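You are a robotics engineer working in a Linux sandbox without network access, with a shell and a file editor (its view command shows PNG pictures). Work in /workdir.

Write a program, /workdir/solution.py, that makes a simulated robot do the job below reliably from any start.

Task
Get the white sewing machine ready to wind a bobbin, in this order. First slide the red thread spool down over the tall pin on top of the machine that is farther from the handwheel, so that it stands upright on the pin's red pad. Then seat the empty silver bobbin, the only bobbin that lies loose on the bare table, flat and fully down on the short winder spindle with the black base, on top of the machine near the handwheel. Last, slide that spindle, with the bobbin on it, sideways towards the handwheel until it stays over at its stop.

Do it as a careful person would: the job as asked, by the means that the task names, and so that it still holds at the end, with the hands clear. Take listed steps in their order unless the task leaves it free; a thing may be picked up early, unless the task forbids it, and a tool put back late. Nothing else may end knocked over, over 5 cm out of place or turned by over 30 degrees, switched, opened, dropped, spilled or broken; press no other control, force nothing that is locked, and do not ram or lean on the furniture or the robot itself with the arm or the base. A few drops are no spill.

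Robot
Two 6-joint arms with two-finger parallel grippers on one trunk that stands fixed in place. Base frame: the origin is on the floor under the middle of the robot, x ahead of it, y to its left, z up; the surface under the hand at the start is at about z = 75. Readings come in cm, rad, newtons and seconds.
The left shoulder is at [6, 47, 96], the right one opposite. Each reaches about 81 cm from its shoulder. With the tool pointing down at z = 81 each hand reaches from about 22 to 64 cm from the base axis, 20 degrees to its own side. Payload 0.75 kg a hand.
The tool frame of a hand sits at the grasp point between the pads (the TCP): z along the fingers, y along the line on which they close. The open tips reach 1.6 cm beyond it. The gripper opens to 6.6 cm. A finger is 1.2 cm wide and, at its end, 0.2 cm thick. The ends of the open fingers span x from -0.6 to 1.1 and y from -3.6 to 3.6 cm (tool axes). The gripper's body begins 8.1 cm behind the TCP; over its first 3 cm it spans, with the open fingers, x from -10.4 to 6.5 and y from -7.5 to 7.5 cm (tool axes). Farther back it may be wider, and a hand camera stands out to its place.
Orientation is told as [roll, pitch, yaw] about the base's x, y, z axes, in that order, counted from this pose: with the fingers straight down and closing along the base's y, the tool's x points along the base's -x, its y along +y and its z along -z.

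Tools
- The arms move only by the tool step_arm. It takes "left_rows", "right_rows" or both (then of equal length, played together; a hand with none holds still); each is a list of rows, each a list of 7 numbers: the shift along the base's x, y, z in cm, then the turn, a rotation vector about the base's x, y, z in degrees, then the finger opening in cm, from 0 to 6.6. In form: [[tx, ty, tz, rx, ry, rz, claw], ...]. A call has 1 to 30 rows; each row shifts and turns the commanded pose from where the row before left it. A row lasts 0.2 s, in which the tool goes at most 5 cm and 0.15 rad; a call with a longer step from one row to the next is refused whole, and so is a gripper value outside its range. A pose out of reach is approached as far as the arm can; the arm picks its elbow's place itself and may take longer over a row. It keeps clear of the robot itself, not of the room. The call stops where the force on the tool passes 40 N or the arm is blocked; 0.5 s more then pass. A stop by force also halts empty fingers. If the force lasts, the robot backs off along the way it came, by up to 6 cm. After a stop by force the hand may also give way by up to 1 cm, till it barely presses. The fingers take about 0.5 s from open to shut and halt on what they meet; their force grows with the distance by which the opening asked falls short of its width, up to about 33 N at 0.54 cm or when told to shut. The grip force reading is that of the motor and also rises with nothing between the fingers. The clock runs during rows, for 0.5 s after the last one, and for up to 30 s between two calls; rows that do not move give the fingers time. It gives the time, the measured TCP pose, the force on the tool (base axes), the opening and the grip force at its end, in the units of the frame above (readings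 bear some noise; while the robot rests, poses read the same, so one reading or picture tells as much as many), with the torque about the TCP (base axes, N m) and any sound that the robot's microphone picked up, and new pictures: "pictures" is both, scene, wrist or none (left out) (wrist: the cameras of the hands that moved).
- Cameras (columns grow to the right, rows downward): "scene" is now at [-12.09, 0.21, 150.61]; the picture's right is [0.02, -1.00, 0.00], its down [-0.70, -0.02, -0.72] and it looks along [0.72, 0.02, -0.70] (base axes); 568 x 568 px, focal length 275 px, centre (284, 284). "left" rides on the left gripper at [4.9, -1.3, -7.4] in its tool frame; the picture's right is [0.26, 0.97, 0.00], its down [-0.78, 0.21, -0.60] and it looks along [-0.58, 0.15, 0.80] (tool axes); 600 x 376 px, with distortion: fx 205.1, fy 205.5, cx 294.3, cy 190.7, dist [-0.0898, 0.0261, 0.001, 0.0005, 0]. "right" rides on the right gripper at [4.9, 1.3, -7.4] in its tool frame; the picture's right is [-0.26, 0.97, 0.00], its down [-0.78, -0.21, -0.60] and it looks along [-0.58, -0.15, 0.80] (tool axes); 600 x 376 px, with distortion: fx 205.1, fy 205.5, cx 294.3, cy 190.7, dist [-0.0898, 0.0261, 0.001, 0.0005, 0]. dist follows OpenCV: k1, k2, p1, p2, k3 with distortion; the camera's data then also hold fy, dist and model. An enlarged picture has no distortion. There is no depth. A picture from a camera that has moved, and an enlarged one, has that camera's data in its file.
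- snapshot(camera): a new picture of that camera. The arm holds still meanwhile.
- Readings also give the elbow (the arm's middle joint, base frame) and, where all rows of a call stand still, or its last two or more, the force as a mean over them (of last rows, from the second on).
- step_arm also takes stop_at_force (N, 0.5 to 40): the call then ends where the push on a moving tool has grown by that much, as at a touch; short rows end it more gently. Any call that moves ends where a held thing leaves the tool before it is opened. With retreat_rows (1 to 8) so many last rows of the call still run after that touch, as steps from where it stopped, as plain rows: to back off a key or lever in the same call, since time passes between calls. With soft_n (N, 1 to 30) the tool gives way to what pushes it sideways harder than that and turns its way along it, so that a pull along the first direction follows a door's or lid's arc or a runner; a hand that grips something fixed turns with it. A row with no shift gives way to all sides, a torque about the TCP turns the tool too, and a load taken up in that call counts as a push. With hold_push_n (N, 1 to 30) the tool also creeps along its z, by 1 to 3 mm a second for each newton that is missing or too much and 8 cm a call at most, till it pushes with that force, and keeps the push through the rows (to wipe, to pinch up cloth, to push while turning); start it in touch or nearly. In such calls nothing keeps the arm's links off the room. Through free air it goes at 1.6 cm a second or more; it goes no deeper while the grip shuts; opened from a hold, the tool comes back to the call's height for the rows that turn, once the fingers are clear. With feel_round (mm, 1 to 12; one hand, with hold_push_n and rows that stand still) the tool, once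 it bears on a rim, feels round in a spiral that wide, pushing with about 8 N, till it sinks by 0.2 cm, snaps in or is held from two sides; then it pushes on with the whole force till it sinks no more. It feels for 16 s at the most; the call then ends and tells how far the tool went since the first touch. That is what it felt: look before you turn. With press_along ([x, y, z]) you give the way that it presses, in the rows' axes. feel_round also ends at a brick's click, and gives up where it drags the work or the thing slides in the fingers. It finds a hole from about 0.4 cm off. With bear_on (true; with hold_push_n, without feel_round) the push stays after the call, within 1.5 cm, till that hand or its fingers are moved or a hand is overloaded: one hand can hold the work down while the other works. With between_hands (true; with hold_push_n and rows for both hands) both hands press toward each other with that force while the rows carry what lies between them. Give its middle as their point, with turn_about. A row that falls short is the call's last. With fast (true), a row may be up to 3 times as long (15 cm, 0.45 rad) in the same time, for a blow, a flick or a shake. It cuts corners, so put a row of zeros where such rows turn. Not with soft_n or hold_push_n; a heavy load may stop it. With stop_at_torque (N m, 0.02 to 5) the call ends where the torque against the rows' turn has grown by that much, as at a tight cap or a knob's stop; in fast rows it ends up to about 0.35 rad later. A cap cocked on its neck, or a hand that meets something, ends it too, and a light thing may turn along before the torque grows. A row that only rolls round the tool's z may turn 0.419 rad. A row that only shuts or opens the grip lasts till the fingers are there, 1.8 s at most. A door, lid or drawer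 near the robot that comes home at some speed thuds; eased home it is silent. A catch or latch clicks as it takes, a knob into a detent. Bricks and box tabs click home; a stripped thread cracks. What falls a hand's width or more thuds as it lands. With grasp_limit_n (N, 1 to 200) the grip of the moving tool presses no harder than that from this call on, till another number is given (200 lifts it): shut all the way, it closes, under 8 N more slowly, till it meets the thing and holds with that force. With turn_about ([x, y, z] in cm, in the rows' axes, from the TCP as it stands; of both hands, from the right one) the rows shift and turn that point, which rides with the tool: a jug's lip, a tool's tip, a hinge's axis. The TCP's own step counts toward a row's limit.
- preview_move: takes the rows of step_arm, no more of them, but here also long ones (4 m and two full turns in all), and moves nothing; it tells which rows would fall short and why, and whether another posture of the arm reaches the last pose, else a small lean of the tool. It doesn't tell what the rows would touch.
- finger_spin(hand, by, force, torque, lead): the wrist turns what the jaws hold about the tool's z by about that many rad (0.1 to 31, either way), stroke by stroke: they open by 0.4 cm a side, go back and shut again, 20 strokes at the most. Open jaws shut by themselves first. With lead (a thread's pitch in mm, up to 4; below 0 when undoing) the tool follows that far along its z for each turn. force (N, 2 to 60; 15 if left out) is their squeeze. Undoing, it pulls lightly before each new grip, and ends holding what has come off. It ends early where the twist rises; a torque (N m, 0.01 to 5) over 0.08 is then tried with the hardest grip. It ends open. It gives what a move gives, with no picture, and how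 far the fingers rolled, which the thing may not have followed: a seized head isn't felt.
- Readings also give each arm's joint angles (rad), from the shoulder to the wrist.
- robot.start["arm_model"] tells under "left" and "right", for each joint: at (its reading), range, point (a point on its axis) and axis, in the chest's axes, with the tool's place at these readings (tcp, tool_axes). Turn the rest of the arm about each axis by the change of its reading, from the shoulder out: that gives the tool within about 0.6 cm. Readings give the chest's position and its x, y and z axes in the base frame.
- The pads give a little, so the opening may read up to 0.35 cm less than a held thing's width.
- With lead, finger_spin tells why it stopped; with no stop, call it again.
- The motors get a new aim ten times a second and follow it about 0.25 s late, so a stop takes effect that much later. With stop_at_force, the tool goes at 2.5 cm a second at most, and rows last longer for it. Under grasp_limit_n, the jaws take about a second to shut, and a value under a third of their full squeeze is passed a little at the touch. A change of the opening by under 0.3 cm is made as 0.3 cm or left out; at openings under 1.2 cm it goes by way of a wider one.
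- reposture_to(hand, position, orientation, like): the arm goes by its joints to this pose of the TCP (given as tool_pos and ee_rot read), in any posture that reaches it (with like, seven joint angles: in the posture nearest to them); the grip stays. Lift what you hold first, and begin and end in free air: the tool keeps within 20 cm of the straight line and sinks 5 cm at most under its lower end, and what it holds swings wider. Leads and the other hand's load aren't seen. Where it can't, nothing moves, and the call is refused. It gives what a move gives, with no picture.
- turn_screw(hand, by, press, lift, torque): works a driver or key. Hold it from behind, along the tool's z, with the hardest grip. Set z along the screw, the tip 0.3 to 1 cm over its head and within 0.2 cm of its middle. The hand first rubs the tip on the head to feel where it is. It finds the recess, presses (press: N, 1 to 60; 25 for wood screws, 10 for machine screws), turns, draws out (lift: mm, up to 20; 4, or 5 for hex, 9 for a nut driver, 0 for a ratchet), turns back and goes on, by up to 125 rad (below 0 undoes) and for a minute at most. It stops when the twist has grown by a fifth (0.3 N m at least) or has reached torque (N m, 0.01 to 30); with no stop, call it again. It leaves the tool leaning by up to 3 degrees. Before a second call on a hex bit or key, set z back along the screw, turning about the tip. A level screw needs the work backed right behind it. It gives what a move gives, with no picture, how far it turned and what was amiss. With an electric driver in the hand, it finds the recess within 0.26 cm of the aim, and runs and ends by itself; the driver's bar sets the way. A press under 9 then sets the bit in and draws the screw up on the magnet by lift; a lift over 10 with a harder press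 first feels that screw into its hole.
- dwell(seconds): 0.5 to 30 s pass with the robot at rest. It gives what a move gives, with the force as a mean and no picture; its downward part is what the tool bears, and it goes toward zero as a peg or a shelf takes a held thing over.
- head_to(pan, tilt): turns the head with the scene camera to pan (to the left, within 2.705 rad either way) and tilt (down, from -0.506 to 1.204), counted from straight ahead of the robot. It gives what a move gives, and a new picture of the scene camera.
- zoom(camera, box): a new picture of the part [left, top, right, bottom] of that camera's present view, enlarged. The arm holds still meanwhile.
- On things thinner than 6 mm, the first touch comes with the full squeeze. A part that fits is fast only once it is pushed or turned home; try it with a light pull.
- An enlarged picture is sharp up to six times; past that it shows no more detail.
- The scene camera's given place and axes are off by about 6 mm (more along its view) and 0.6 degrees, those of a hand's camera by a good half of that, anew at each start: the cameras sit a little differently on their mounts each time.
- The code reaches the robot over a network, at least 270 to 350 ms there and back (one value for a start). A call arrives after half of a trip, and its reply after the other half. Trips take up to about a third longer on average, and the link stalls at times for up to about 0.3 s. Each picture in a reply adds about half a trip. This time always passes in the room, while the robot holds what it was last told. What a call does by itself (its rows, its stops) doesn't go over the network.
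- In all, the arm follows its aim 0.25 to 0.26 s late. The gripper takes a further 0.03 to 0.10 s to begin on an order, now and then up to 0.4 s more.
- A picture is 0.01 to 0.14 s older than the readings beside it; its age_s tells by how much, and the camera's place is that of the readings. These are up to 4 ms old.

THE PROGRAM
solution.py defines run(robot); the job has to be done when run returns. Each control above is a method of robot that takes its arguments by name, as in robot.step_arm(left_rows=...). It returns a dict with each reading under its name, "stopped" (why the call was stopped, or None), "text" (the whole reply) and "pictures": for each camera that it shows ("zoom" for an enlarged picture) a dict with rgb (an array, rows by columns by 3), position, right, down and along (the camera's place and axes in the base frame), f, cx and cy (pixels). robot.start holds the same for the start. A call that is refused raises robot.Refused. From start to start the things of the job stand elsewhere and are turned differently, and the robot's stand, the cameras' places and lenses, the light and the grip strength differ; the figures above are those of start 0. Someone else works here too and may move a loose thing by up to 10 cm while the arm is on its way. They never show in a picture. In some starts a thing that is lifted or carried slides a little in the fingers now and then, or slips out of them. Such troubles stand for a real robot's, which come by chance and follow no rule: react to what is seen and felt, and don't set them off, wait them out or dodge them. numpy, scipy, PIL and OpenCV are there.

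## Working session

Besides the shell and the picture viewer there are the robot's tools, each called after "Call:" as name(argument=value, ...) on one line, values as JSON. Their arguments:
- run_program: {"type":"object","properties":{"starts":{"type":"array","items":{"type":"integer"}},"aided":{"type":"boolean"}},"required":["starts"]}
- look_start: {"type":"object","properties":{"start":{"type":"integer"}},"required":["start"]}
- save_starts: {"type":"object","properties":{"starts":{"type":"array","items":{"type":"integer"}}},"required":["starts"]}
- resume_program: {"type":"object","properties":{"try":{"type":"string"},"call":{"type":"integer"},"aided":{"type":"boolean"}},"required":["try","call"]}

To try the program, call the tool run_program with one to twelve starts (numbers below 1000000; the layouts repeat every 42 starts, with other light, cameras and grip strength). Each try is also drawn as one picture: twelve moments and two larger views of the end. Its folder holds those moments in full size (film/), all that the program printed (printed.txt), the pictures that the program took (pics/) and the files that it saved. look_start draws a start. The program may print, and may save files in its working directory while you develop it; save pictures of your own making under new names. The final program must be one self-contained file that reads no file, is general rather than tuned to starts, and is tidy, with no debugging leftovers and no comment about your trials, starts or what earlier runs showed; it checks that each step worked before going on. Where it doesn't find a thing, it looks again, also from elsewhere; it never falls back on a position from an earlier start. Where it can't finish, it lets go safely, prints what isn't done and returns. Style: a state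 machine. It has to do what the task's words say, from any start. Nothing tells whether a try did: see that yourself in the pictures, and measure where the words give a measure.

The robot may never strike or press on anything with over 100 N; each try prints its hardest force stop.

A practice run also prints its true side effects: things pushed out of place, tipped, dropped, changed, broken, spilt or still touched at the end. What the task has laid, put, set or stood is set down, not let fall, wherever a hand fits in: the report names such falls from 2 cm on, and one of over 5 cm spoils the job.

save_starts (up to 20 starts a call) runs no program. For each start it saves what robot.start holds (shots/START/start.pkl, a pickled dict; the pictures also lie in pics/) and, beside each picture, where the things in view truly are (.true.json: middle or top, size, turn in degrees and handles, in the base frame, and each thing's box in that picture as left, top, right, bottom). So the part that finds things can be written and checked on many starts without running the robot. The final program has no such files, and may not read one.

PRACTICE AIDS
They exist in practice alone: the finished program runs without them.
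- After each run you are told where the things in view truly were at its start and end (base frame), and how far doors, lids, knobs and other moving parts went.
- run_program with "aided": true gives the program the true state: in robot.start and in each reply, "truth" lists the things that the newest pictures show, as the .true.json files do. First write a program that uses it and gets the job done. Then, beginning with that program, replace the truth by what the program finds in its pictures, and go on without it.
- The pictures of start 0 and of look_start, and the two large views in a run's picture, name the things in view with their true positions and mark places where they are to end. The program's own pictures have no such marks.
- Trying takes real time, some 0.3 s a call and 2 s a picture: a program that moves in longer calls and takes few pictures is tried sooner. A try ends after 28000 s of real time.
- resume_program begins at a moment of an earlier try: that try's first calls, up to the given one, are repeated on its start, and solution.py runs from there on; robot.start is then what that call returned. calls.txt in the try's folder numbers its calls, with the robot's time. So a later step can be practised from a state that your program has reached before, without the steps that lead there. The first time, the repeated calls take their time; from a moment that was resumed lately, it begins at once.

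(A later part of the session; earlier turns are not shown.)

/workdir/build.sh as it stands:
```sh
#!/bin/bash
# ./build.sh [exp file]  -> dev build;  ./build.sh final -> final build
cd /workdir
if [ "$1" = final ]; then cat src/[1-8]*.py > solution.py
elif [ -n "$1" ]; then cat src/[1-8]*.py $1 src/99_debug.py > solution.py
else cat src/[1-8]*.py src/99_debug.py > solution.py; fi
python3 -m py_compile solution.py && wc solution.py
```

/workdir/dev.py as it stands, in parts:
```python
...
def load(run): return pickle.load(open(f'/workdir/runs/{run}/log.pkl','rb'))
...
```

Call:
run_program(starts=[529,25,36,288], aided=true)

```text
start 529: the program ran to its end; ended at 303 s after 158 calls; force stops 0; side effects: none; picture: runs/049_start529/film.png
truly, at the start (base frame, cm): thread spool middle [21.4, 15.1, 77.4], turned 93.0 degrees; left spool pin top [45.1, -6.8, 104.6], turned -90.0 degrees; empty bobbin middle [36.3, -30.2, 75.6], turned -24.0 degrees; winder bobbin seat top [43.3, -15.4, 104.9], turned -90.0 degrees; handwheel middle [43.3, -22.1, 99.0], turned to -0.0 degrees (shut 0.0, open 360.0); length dial middle [37.9, -14.3, 99.3], turned to 110.0 degrees (shut 0.0, open 220.0); stubby screwdriver middle [28.0, 55.0, 76.6], turned -90.0 degrees; tension dial middle [40.3, 11.4, 99.0], turned to 60.0 degrees (shut 0.0, open 160.0); thread spool middle [36.0, 31.0, 77.4], turned -90.0 degrees; pattern dial middle [36.7, -14.3, 90.0], turned to 0.0 degrees (shut 0.0, open 280.0); lint brush middle [20.0, 55.1, 75.3], turned -90.0 degrees; tailors chalk middle [28.3, -60.0, 75.3], turned -90.0 degrees; button middle [44.0, -50.5, 75.2], turned -30.0 degrees; button middle [46.5, -56.5, 75.2], turned -60.0 degrees
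truly, at the end (base frame, cm): thread spool middle [45.1, -6.8, 107.0], turned -165.0 degrees; left spool pin top [45.1, -6.8, 104.6], turned -90.0 degrees; empty bobbin middle [43.3, -16.2, 105.5], turned -73.0 degrees; winder bobbin seat top [43.3, -16.2, 104.9], turned -90.0 degrees; bobbin winder middle [43.3, -16.2, 104.6], slid to 0.8 (shut 0.0, open 0.8); handwheel middle [43.3, -22.1, 99.0], turned to -0.7 degrees (shut 0.0, open 360.0); winder spindle middle [43.3, -16.2, 105.3], turned to -20.8 degrees (shut 0.0, open 360.0); length dial middle [37.9, -14.3, 99.3], turned to 110.0 degrees (shut 0.0, open 220.0); stubby screwdriver middle [28.0, 55.0, 76.6], turned -90.0 degrees
truly, parts that move: handwheel turns from 0 (shut) to 360 (open) degrees: -0 at the start, -0.7 to -0 on the way, -0.7 at the end; length dial turns from 0 (shut) to 220 (open) degrees: 110 at the start, 110 to 110 on the way, 110 at the end; tension dial turns from 0 (shut) to 160 (open) degrees: 60 at the start, 60 to 60 on the way, 60 at the end; pattern dial turns from 0 (shut) to 280 (open) degrees: 0 at the start, 0 to 0 on the way, 0 at the end; bobbin winder slides from 0 (shut) to 8 (open) mm: 0 at the start, 0 to 8 on the way, 8 at the end; winder spindle turns from 0 (shut) to 360 (open) degrees: -0 at the start, -20.8 to -0 on the way, -20.8 at the end; needle bar slides from -17 (shut) to 17 (open) mm: 6.3 at the start, 6.1 to 6.3 on the way, 6.1 at the end; feed dogs slides from -4 (shut) to 4 (open) mm: -0 at the start, -0 to -0 on the way, -0 at the end
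   seen at [22.3  15.04 77.4 ] -> x 18.8
   ! 152 step_arm {'heard': 'click'}
The machine is ready to wind a bobbin.
surv0 insp5 find6 appr8 gras11 carr26 thre31 lowe48 rele57 insp61 find64 appr66 gras67 carr82 thre87 lowe120 rele126 insp130 appr132 gras133 slid146 rele152 insp156

start 25: the program ran to its end; ended at 432 s after 203 calls; force stops 0; side effects: none; picture: runs/049_start25/film.png
truly, at the start (base frame, cm): thread spool middle [21.4, 15.1, 77.4], turned 93.0 degrees; left spool pin top [45.1, -6.8, 104.6], turned -90.0 degrees; empty bobbin middle [36.3, -30.2, 75.6], turned -24.0 degrees; winder bobbin seat top [43.3, -15.4, 104.9], turned -90.0 degrees; bobbin winder middle [43.3, -15.4, 104.6], slid to 0.0 (shut 0.0, open 0.8); winder spindle middle [43.3, -15.4, 105.3], turned to -0.0 degrees (shut 0.0, open 360.0); length dial middle [37.9, -14.3, 99.3], turned to 110.0 degrees (shut 0.0, open 220.0); handwheel middle [43.3, -22.1, 99.0], turned to -0.0 degrees (shut 0.0, open 360.0); carrying handle middle [39.6, -2.5, 105.0], turned to -0.0 degrees (shut 0.0, open 90.0); pattern dial middle [36.7, -14.3, 90.0], turned to 0.0 degrees (shut 0.0, open 280.0); stubby screwdriver middle [28.0, 55.0, 76.6], turned -90.0 degrees; tension dial middle [40.3, 11.4, 99.0], turned to 60.0 degrees (shut 0.0, open 160.0); reverse lever middle [36.9, -14.3, 85.3], slid to -0.0 (shut 0.0, open 1.1); thread spool middle [36.0, 31.0, 77.4], turned -90.0 degrees; lint brush middle [20.0, 55.1, 75.3], turned -90.0 degrees; take-up lever middle [39.6, 8.9, 98.6], slid to -0.0 (shut -5.0, open 3.0)
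truly, at the end (base frame, cm): thread spool middle [45.2, -6.8, 107.0], turned -33.0 degrees; left spool pin top [45.1, -6.8, 104.6], turned -90.0 degrees; empty bobbin middle [43.3, -16.2, 105.5], turned -41.0 degrees; winder bobbin seat top [43.3, -16.2, 104.9], turned -90.0 degrees; bobbin winder middle [43.3, -16.2, 104.6], slid to 0.8 (shut 0.0, open 0.8); handwheel middle [43.3, -22.1, 99.0], turned to -0.6 degrees (shut 0.0, open 360.0); winder spindle middle [43.3, -16.2, 105.3], turned to -1.7 degrees (shut 0.0, open 360.0); length dial middle [37.9, -14.3, 99.3], turned to 110.0 degrees (shut 0.0, open 220.0); stubby screwdriver middle [28.0, 55.0, 76.6], turned -90.0 degrees
truly, parts that move: bobbin winder slides from 0 (shut) to 8 (open) mm: 0 at the start, 0 to 8 on the way, 8 at the end; winder spindle turns from 0 (shut) to 360 (open) degrees: -0 at the start, -5.9 to -0 on the way, -1.7 at the end; length dial turns from 0 (shut) to 220 (open) degrees: 110 at the start, 110 to 110 on the way, 110 at the end; handwheel turns from 0 (shut) to 360 (open) degrees: -0 at the start, -0.6 to -0 on the way, -0.6 at the end; carrying handle turns from 0 (shut) to 90 (open) degrees: -0 at the start, -0 to -0 on the way, -0 at the end; pattern dial turns from 0 (shut) to 280 (open) degrees: 0 at the start, 0 to 0 on the way, 0 at the end; tension dial turns from 0 (shut) to 160 (open) degrees: 60 at the start, 60 to 60 on the way, 60 at the end; reverse lever slides from 0 (shut) to 11 (open) mm: -0 at the start, -0 to -0 on the way, -0 at the end
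   seen at [22.19 15.17 77.4 ] -> x 18.8
carry: the red spool has shifted in the hand
   ! 197 step_arm {'heard': 'click'}
The machine is ready to wind a bobbin.
surv0 insp5 find6 appr11 gras15 set_32 rele45 insp49 find52 appr54 gras56 carr67 reco70 carr71 thre75 lowe94 rele104 insp108 find110 appr112 gras113 carr127 thre132 lowe159 rele165 insp169 appr171 gras172 slid190 rele197 insp201

start 36: the program ran to its end; ended at 405 s after 190 calls; force stops 0; side effects: none; picture: runs/049_start36/film.png
truly, at the start (base frame, cm): thread spool middle [20.7, 31.5, 77.4], turned 114.0 degrees; left spool pin top [45.1, 8.2, 104.6], turned -90.0 degrees; empty bobbin middle [33.4, -13.2, 75.6], turned 44.0 degrees; winder bobbin seat top [43.3, -0.4, 104.9], turned -90.0 degrees; tension dial middle [40.3, 26.4, 99.0], turned to 60.0 degrees (shut 0.0, open 160.0); take-up lever middle [39.6, 23.9, 98.6], slid to -0.0 (shut -5.0, open 3.0); carrying handle middle [39.6, 12.5, 105.0], turned to -0.0 degrees (shut 0.0, open 90.0); thread spool middle [36.0, 46.0, 77.4], turned -90.0 degrees; tailors chalk middle [28.3, -45.0, 75.3], turned -90.0 degrees; hemmer foot middle [41.5, 23.9, 83.3], turned -98.0 degrees; extension table middle [42.0, 24.5, 79.9], turned -90.0 degrees; button middle [46.5, -41.5, 75.2], turned -60.0 degrees; button middle [44.0, -35.5, 75.2], turned -30.0 degrees
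truly, at the end (base frame, cm): thread spool middle [45.1, 8.2, 107.0], turned -108.0 degrees; left spool pin top [45.1, 8.2, 104.6], turned -90.0 degrees; empty bobbin middle [43.3, -1.2, 105.5], turned -24.0 degrees; winder bobbin seat top [43.3, -1.2, 104.9], turned -90.0 degrees; bobbin winder middle [43.3, -1.2, 104.6], slid to 0.8 (shut 0.0, open 0.8); tension dial middle [40.3, 26.4, 99.0], turned to 60.0 degrees (shut 0.0, open 160.0); take-up lever middle [39.6, 23.9, 98.6], slid to -0.01 (shut -5.0, open 3.0); carrying handle middle [39.6, 12.5, 105.0], turned to -0.0 degrees (shut 0.0, open 90.0); thread spool middle [36.0, 46.0, 77.4], turned -90.0 degrees
truly, parts that move: tension dial turns from 0 (shut) to 160 (open) degrees: 60 at the start, 60 to 60 on the way, 60 at the end; take-up lever slides from -50 (shut) to 30 (open) mm: -0 at the start, -0.1 to -0 on the way, -0.1 at the end; carrying handle turns from 0 (shut) to 90 (open) degrees: -0 at the start, -0 to -0 on the way, -0 at the end; bobbin winder slides from 0 (shut) to 8 (open) mm: 0 at the start, 0 to 8 on the way, 8 at the end; needle bar slides from -17 (shut) to 17 (open) mm: 6.3 at the start, 6.3 to 6.3 on the way, 6.3 at the end; presser bar slides from -2 (shut) to 11 (open) mm: 6.4 at the start, 6.4 to 6.4 on the way, 6.4 at the end; feed dogs slides from -4 (shut) to 4 (open) mm: -0 at the start, -0 to -0 on the way, -0 at the end; length dial turns from 0 (shut) to 220 (open) degrees: 110 at the start, 110 to 110 on the way, 110 at the end
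   seen at [20.73 31.46 77.4 ] -> x 18.8
   ! 184 step_arm {'heard': 'click'}
The machine is ready to wind a bobbin.
surv0 insp5 find6 appr11 gras15 set_29 rele41 insp45 find48 appr50 gras52 carr64 thre69 lowe82 rele92 insp96 find98 appr100 gras101 carr114 thre119 lowe151 rele156 insp160 appr162 gras163 slid178 rele184 insp188

start 288: the program ran to its end; ended at 365 s after 167 calls; force stops 0; side effects: none; picture: runs/049_start288/film.png
truly, at the start (base frame, cm): thread spool middle [20.7, 31.5, 77.4], turned 114.0 degrees; left spool pin top [45.1, 8.2, 104.6], turned -90.0 degrees; empty bobbin middle [33.4, -13.2, 75.6], turned 44.0 degrees; winder bobbin seat top [43.3, -0.4, 104.9], turned -90.0 degrees; tension dial middle [40.3, 26.4, 99.0], turned to 60.0 degrees (shut 0.0, open 160.0); take-up lever middle [39.6, 23.9, 98.6], slid to -0.0 (shut -5.0, open 3.0); carrying handle middle [39.6, 12.5, 105.0], turned to -0.0 degrees (shut 0.0, open 90.0); thread spool middle [36.0, 46.0, 77.4], turned -90.0 degrees; tailors chalk middle [28.3, -45.0, 75.3], turned -90.0 degrees; hemmer foot middle [41.5, 23.9, 83.3], turned -98.0 degrees; extension table middle [42.0, 24.5, 79.9], turned -90.0 degrees; button middle [46.5, -41.5, 75.2], turned -60.0 degrees; button middle [44.0, -35.5, 75.2], turned -30.0 degrees
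truly, at the end (base frame, cm): thread spool middle [45.1, 8.3, 107.0], turned -123.0 degrees; left spool pin top [45.1, 8.2, 104.6], turned -90.0 degrees; empty bobbin middle [43.3, -1.2, 105.5], turned -44.0 degrees; winder bobbin seat top [43.3, -1.2, 104.9], turned -90.0 degrees; bobbin winder middle [43.3, -1.2, 104.6], slid to 0.8 (shut 0.0, open 0.8); tension dial middle [40.3, 26.4, 99.0], turned to 60.0 degrees (shut 0.0, open 160.0); take-up lever middle [39.6, 23.9, 98.6], slid to -0.01 (shut -5.0, open 3.0); carrying handle middle [39.6, 12.5, 105.0], turned to -0.0 degrees (shut 0.0, open 90.0); thread spool middle [36.0, 46.0, 77.4], turned -90.0 degrees
truly, parts that move: tension dial turns from 0 (shut) to 160 (open) degrees: 60 at the start, 60 to 60 on the way, 60 at the end; take-up lever slides from -50 (shut) to 30 (open) mm: -0 at the start, -0.1 to -0 on the way, -0.1 at the end; carrying handle turns from 0 (shut) to 90 (open) degrees: -0 at the start, -0 to -0 on the way, -0 at the end; bobbin winder slides from 0 (shut) to 8 (open) mm: 0 at the start, 0 to 8 on the way, 8 at the end; needle bar slides from -17 (shut) to 17 (open) mm: 6.3 at the start, 6.3 to 6.3 on the way, 6.3 at the end; presser bar slides from -2 (shut) to 11 (open) mm: 6.4 at the start, 6.4 to 6.4 on the way, 6.4 at the end; feed dogs slides from -4 (shut) to 4 (open) mm: -0 at the start, -0 to -0 on the way, -0 at the end; pattern dial turns from 0 (shut) to 280 (open) degrees: 0 at the start, 0 to 0 on the way, 0 at the end
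   seen at [20.57 31.54 77.4 ] -> x 18.8
grasp: the bobbin isn't where it was
   ! 132 step_arm {'heard': 'click'}
   ! 161 step_arm {'heard': 'click'}
The machine is ready to wind a bobbin.
surv0 insp5 find6 appr11 gras14 carr28 thre33 lowe48 rele59 insp63 find65 appr67 gras68 reco72 rele72 insp74 find76 appr78 gras80 carr96 thre101 lowe126 rele131 insp135 appr137 gras138 slid154 rele161 insp165
```

```bash
cd /workdir; cat > t49.py <<'E'
import glob,pickle,sys,numpy as np
np.set_printoptions(precision=2,suppress=True,linewidth=200)
def show(f):
    d=pickle.load(open(f,'rb')); L,E=d['log'],d['events']
    for i,e in enumerate(E):
        if e[2]=='lower' and e[3]=='bobbin':
            print(f)
            for n in range(e[0]-3,E[i+1][0]+2):
                l=L[n]
                if l[0]!='step_arm': continue
                side=list(l[1])[0][:-5]; r=l[2]
                ft=[x for x in d['feet'] if x[0] in (n+1,n+2)]
                print('  ',n+1,[x[2] for x in E if x[0]<=n][-1][:5],'cmd',np.array(l[1][side+'_rows'])[:,:3].sum(0),np.array(r[side+'_tool_pos']),'F',np.array(r.get(side+'_mean force')).round(0),r.get('heard',''),'foot',ft[0][3] if ft else '')
for f in ('runs/049_start288/log.pkl','runs/033_start288/log.pkl','runs/030_start31/log.pkl'): show(f)
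rows=[]
for f in sorted(glob.glob('runs/0[2-9]*/log.pkl')):
    if int(f[5:8])<27: continue
    d=pickle.load(open(f,'rb')); L,E=d['log'],d['events']
    for i,e in enumerate(E):
        if e[2]=='lower' and e[3]=='bobbin' and E[i+1][2]=='release':
            S=[l for l in L[e[0]-1:E[i+1][0]] if l[0]=='step_arm']; side=list(S[0][1])[0][:-5]
            P=np.array([l[2][side+'_tool_pos'] for l in S]); rows.append((f[5:-8],P[1:,1]-P[0,1],P[1:,2]-P[-1,2]))
for r in sorted(rows,key=lambda r:r[1].min())[:8]: print(*r)
E
python3 t49.py
```

```text
runs/049_start288/log.pkl
   124 threa cmd [ 0.    0.01 -0.2 ] [ 43.29  -0.69 107.18] F [10.  8.  7.]  foot [-0.    0.   -0.17]
   126 threa cmd [ 0.03 -0.03 -0.2 ] [ 43.27  -0.69 106.91] F [-3. -2. -3.]  foot [ 0.01  0.01 -0.45]
   128 lower cmd [-0.54 -0.08  0.13] [ 43.05  -0.65 105.99] F [22. 20.  7.]  foot [ 0.   -0.   -1.42]
   130 lower cmd [ 0.17 -0.16 -0.35] [ 43.03  -0.68 105.97] F [21. 20.  9.]  foot [ 0.01  0.02 -1.43]
   131 lower cmd [-0.05  0.15 -0.84] [ 43.03  -0.63 105.98] F [18. 15. 11.]  foot [ 0.06  0.01 -1.42]
   132 relea cmd [ 0.31 -0.    0.3 ] [ 43.04  -0.67 105.98] F [-2. -1. -2.] click foot 
   133 relea cmd [0. 0. 0.] [ 43.04  -0.65 105.98] F [-6. -6. -5.]  foot 
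runs/033_start288/log.pkl
   111 threa cmd [-0.1   0.01 -0.05] [ 43.2   -0.78 107.62] F [8. 8. 5.]  foot [-0.02  0.01 -0.18]
   113 threa cmd [-0.05  0.04 -0.2 ] [ 43.19  -0.8  107.46] F [11.  9.  7.]  foot [-0.03  0.01 -0.32]
   115 lower cmd [-0.44 -0.03  0.45] [ 42.97  -0.71 106.44] F [16. 14.  3.]  foot [ 0.03 -0.   -1.41]
   117 lower cmd [ 0.12 -0.23 -0.45] [ 42.91  -0.81 106.42] F [20. 20.  7.]  foot [-0.03  0.02 -1.42]
   118 lower cmd [ 0.24  0.19 -1.96] [ 42.92  -0.83 106.42] F [13. 12. 11.]  foot [-0.02  0.01 -1.41]
   119 relea cmd [0.07 0.1  0.8 ] [ 42.91  -0.95 106.45] F [-4. -3. -2.]  foot 
   120 relea cmd [0. 0. 0.] [ 42.92  -0.95 106.45] F [-2. -2. -2.] click foot 
runs/030_start31/log.pkl
   108 threa cmd [-0.08  0.08 -0.05] [ 48.52   3.8  108.47] F [12.  9.  6.]  foot [-0.01  0.01 -0.2 ]
   110 threa cmd [ 0.1  -0.08 -0.2 ] [ 48.52   3.74 108.29] F [3. 3. 2.]  foot [-0.02  0.   -0.37]
   112 lower cmd [-0.5  -0.02  0.48] [ 48.35   3.82 107.25] F [14. 12.  2.]  foot [ 0.01  0.01 -1.39]
   114 lower cmd [-0.05 -0.06 -0.51] [ 48.32   3.76 107.22] F [23. 21.  8.]  foot [-0.03 -0.01 -1.41]
   115 lower cmd [ 0.39  0.05 -2.07] [ 48.36   3.65 107.19] F [22. 20. 15.]  foot [-0.08 -0.08 -1.43]
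   116 relea cmd [ 0.2  -0.02  1.05] [ 48.34   3.45 107.2 ] F [-15. -13.  -7.]  foot 
   117 relea cmd [0. 0. 0.] [ 48.33   3.53 107.24] F [-5. -6. -1.] click foot 
030_start31 [ 0.08  0.02 -0.09] [0.06 0.03 0.  ]
041_start86 [-0.06 -0.08 -0.08 -0.09] [0.45 0.   0.   0.  ]
037_start439 [ 0.   -0.03 -0.05] [0. 0. 0.]
038_start439 [ 0.02 -0.05 -0.04] [0.02 0.01 0.  ]
042_start128 [ 0.05 -0.05 -0.01] [0.04 0.03 0.  ]
029_start10 [-0.01 -0.05 -0.02 -0.03 -0.02] [0.21 0.12 0.02 0.01 0.  ]
028_start106 [ 0.02 -0.03 -0.04] [0.07 0.03 0.  ]
049_start529 [-0.02 -0.04 -0.03 -0.03] [ 0.15 -0.01  0.    0.  ]
```

```bash
cd /workdir && ./build.sh final && cp solution.py exp/final_e.py && rm -rf exp/src_e && cp -r src exp/src_e && awk 'length>125' solution.py | wc -l; grep -cE "pickle|open\(|truth|imwrite|np\.save|np\.load|_biased" solution.py; diff exp/final_d.py solution.py | head -50
```

```text
 1567  9543 76612 solution.py
0
0
501c501,502
< TRUNK = [Solid.box((-40, 18.3), (-62, 62), (79.5, 83.5), 3.0),
---
> PLATFORM_EDGE = 18.3
> TRUNK = [Solid.box((-40, PLATFORM_EDGE), (-62, 62), (79.5, 83.5), 3.0),
1105a1107
> NEAREST = PLATFORM_EDGE + 2.5
1196a1199,1210
>     def plan_pick(self):
>         """Plan to take the loose item, for its post or else for a bare spot; None if no hand gets to it."""
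>         plan = self.plan_mounting(self.pose)
>         if not plan or self.berths and plan.pick.cost > CRAMPED:
>             plan = self.plan_relay() or plan
>         short = NEAREST - self.pose[0, 3]
>         if not plan and 0.1 < short < 3:
>             # Places seen from afar are rough, so by the platform's edge it may only seem out of reach.
>             self.pose = shifted(self.pose, short * X)
>             return self.plan_pick()
>         return plan
> 
1397,1399c1411
<             plan = self.plan_mounting(self.pose)
<             if not plan or self.berths and plan.pick.cost > CRAMPED:
<                 plan = self.plan_relay() or plan
---
>             plan = self.plan_pick()
```

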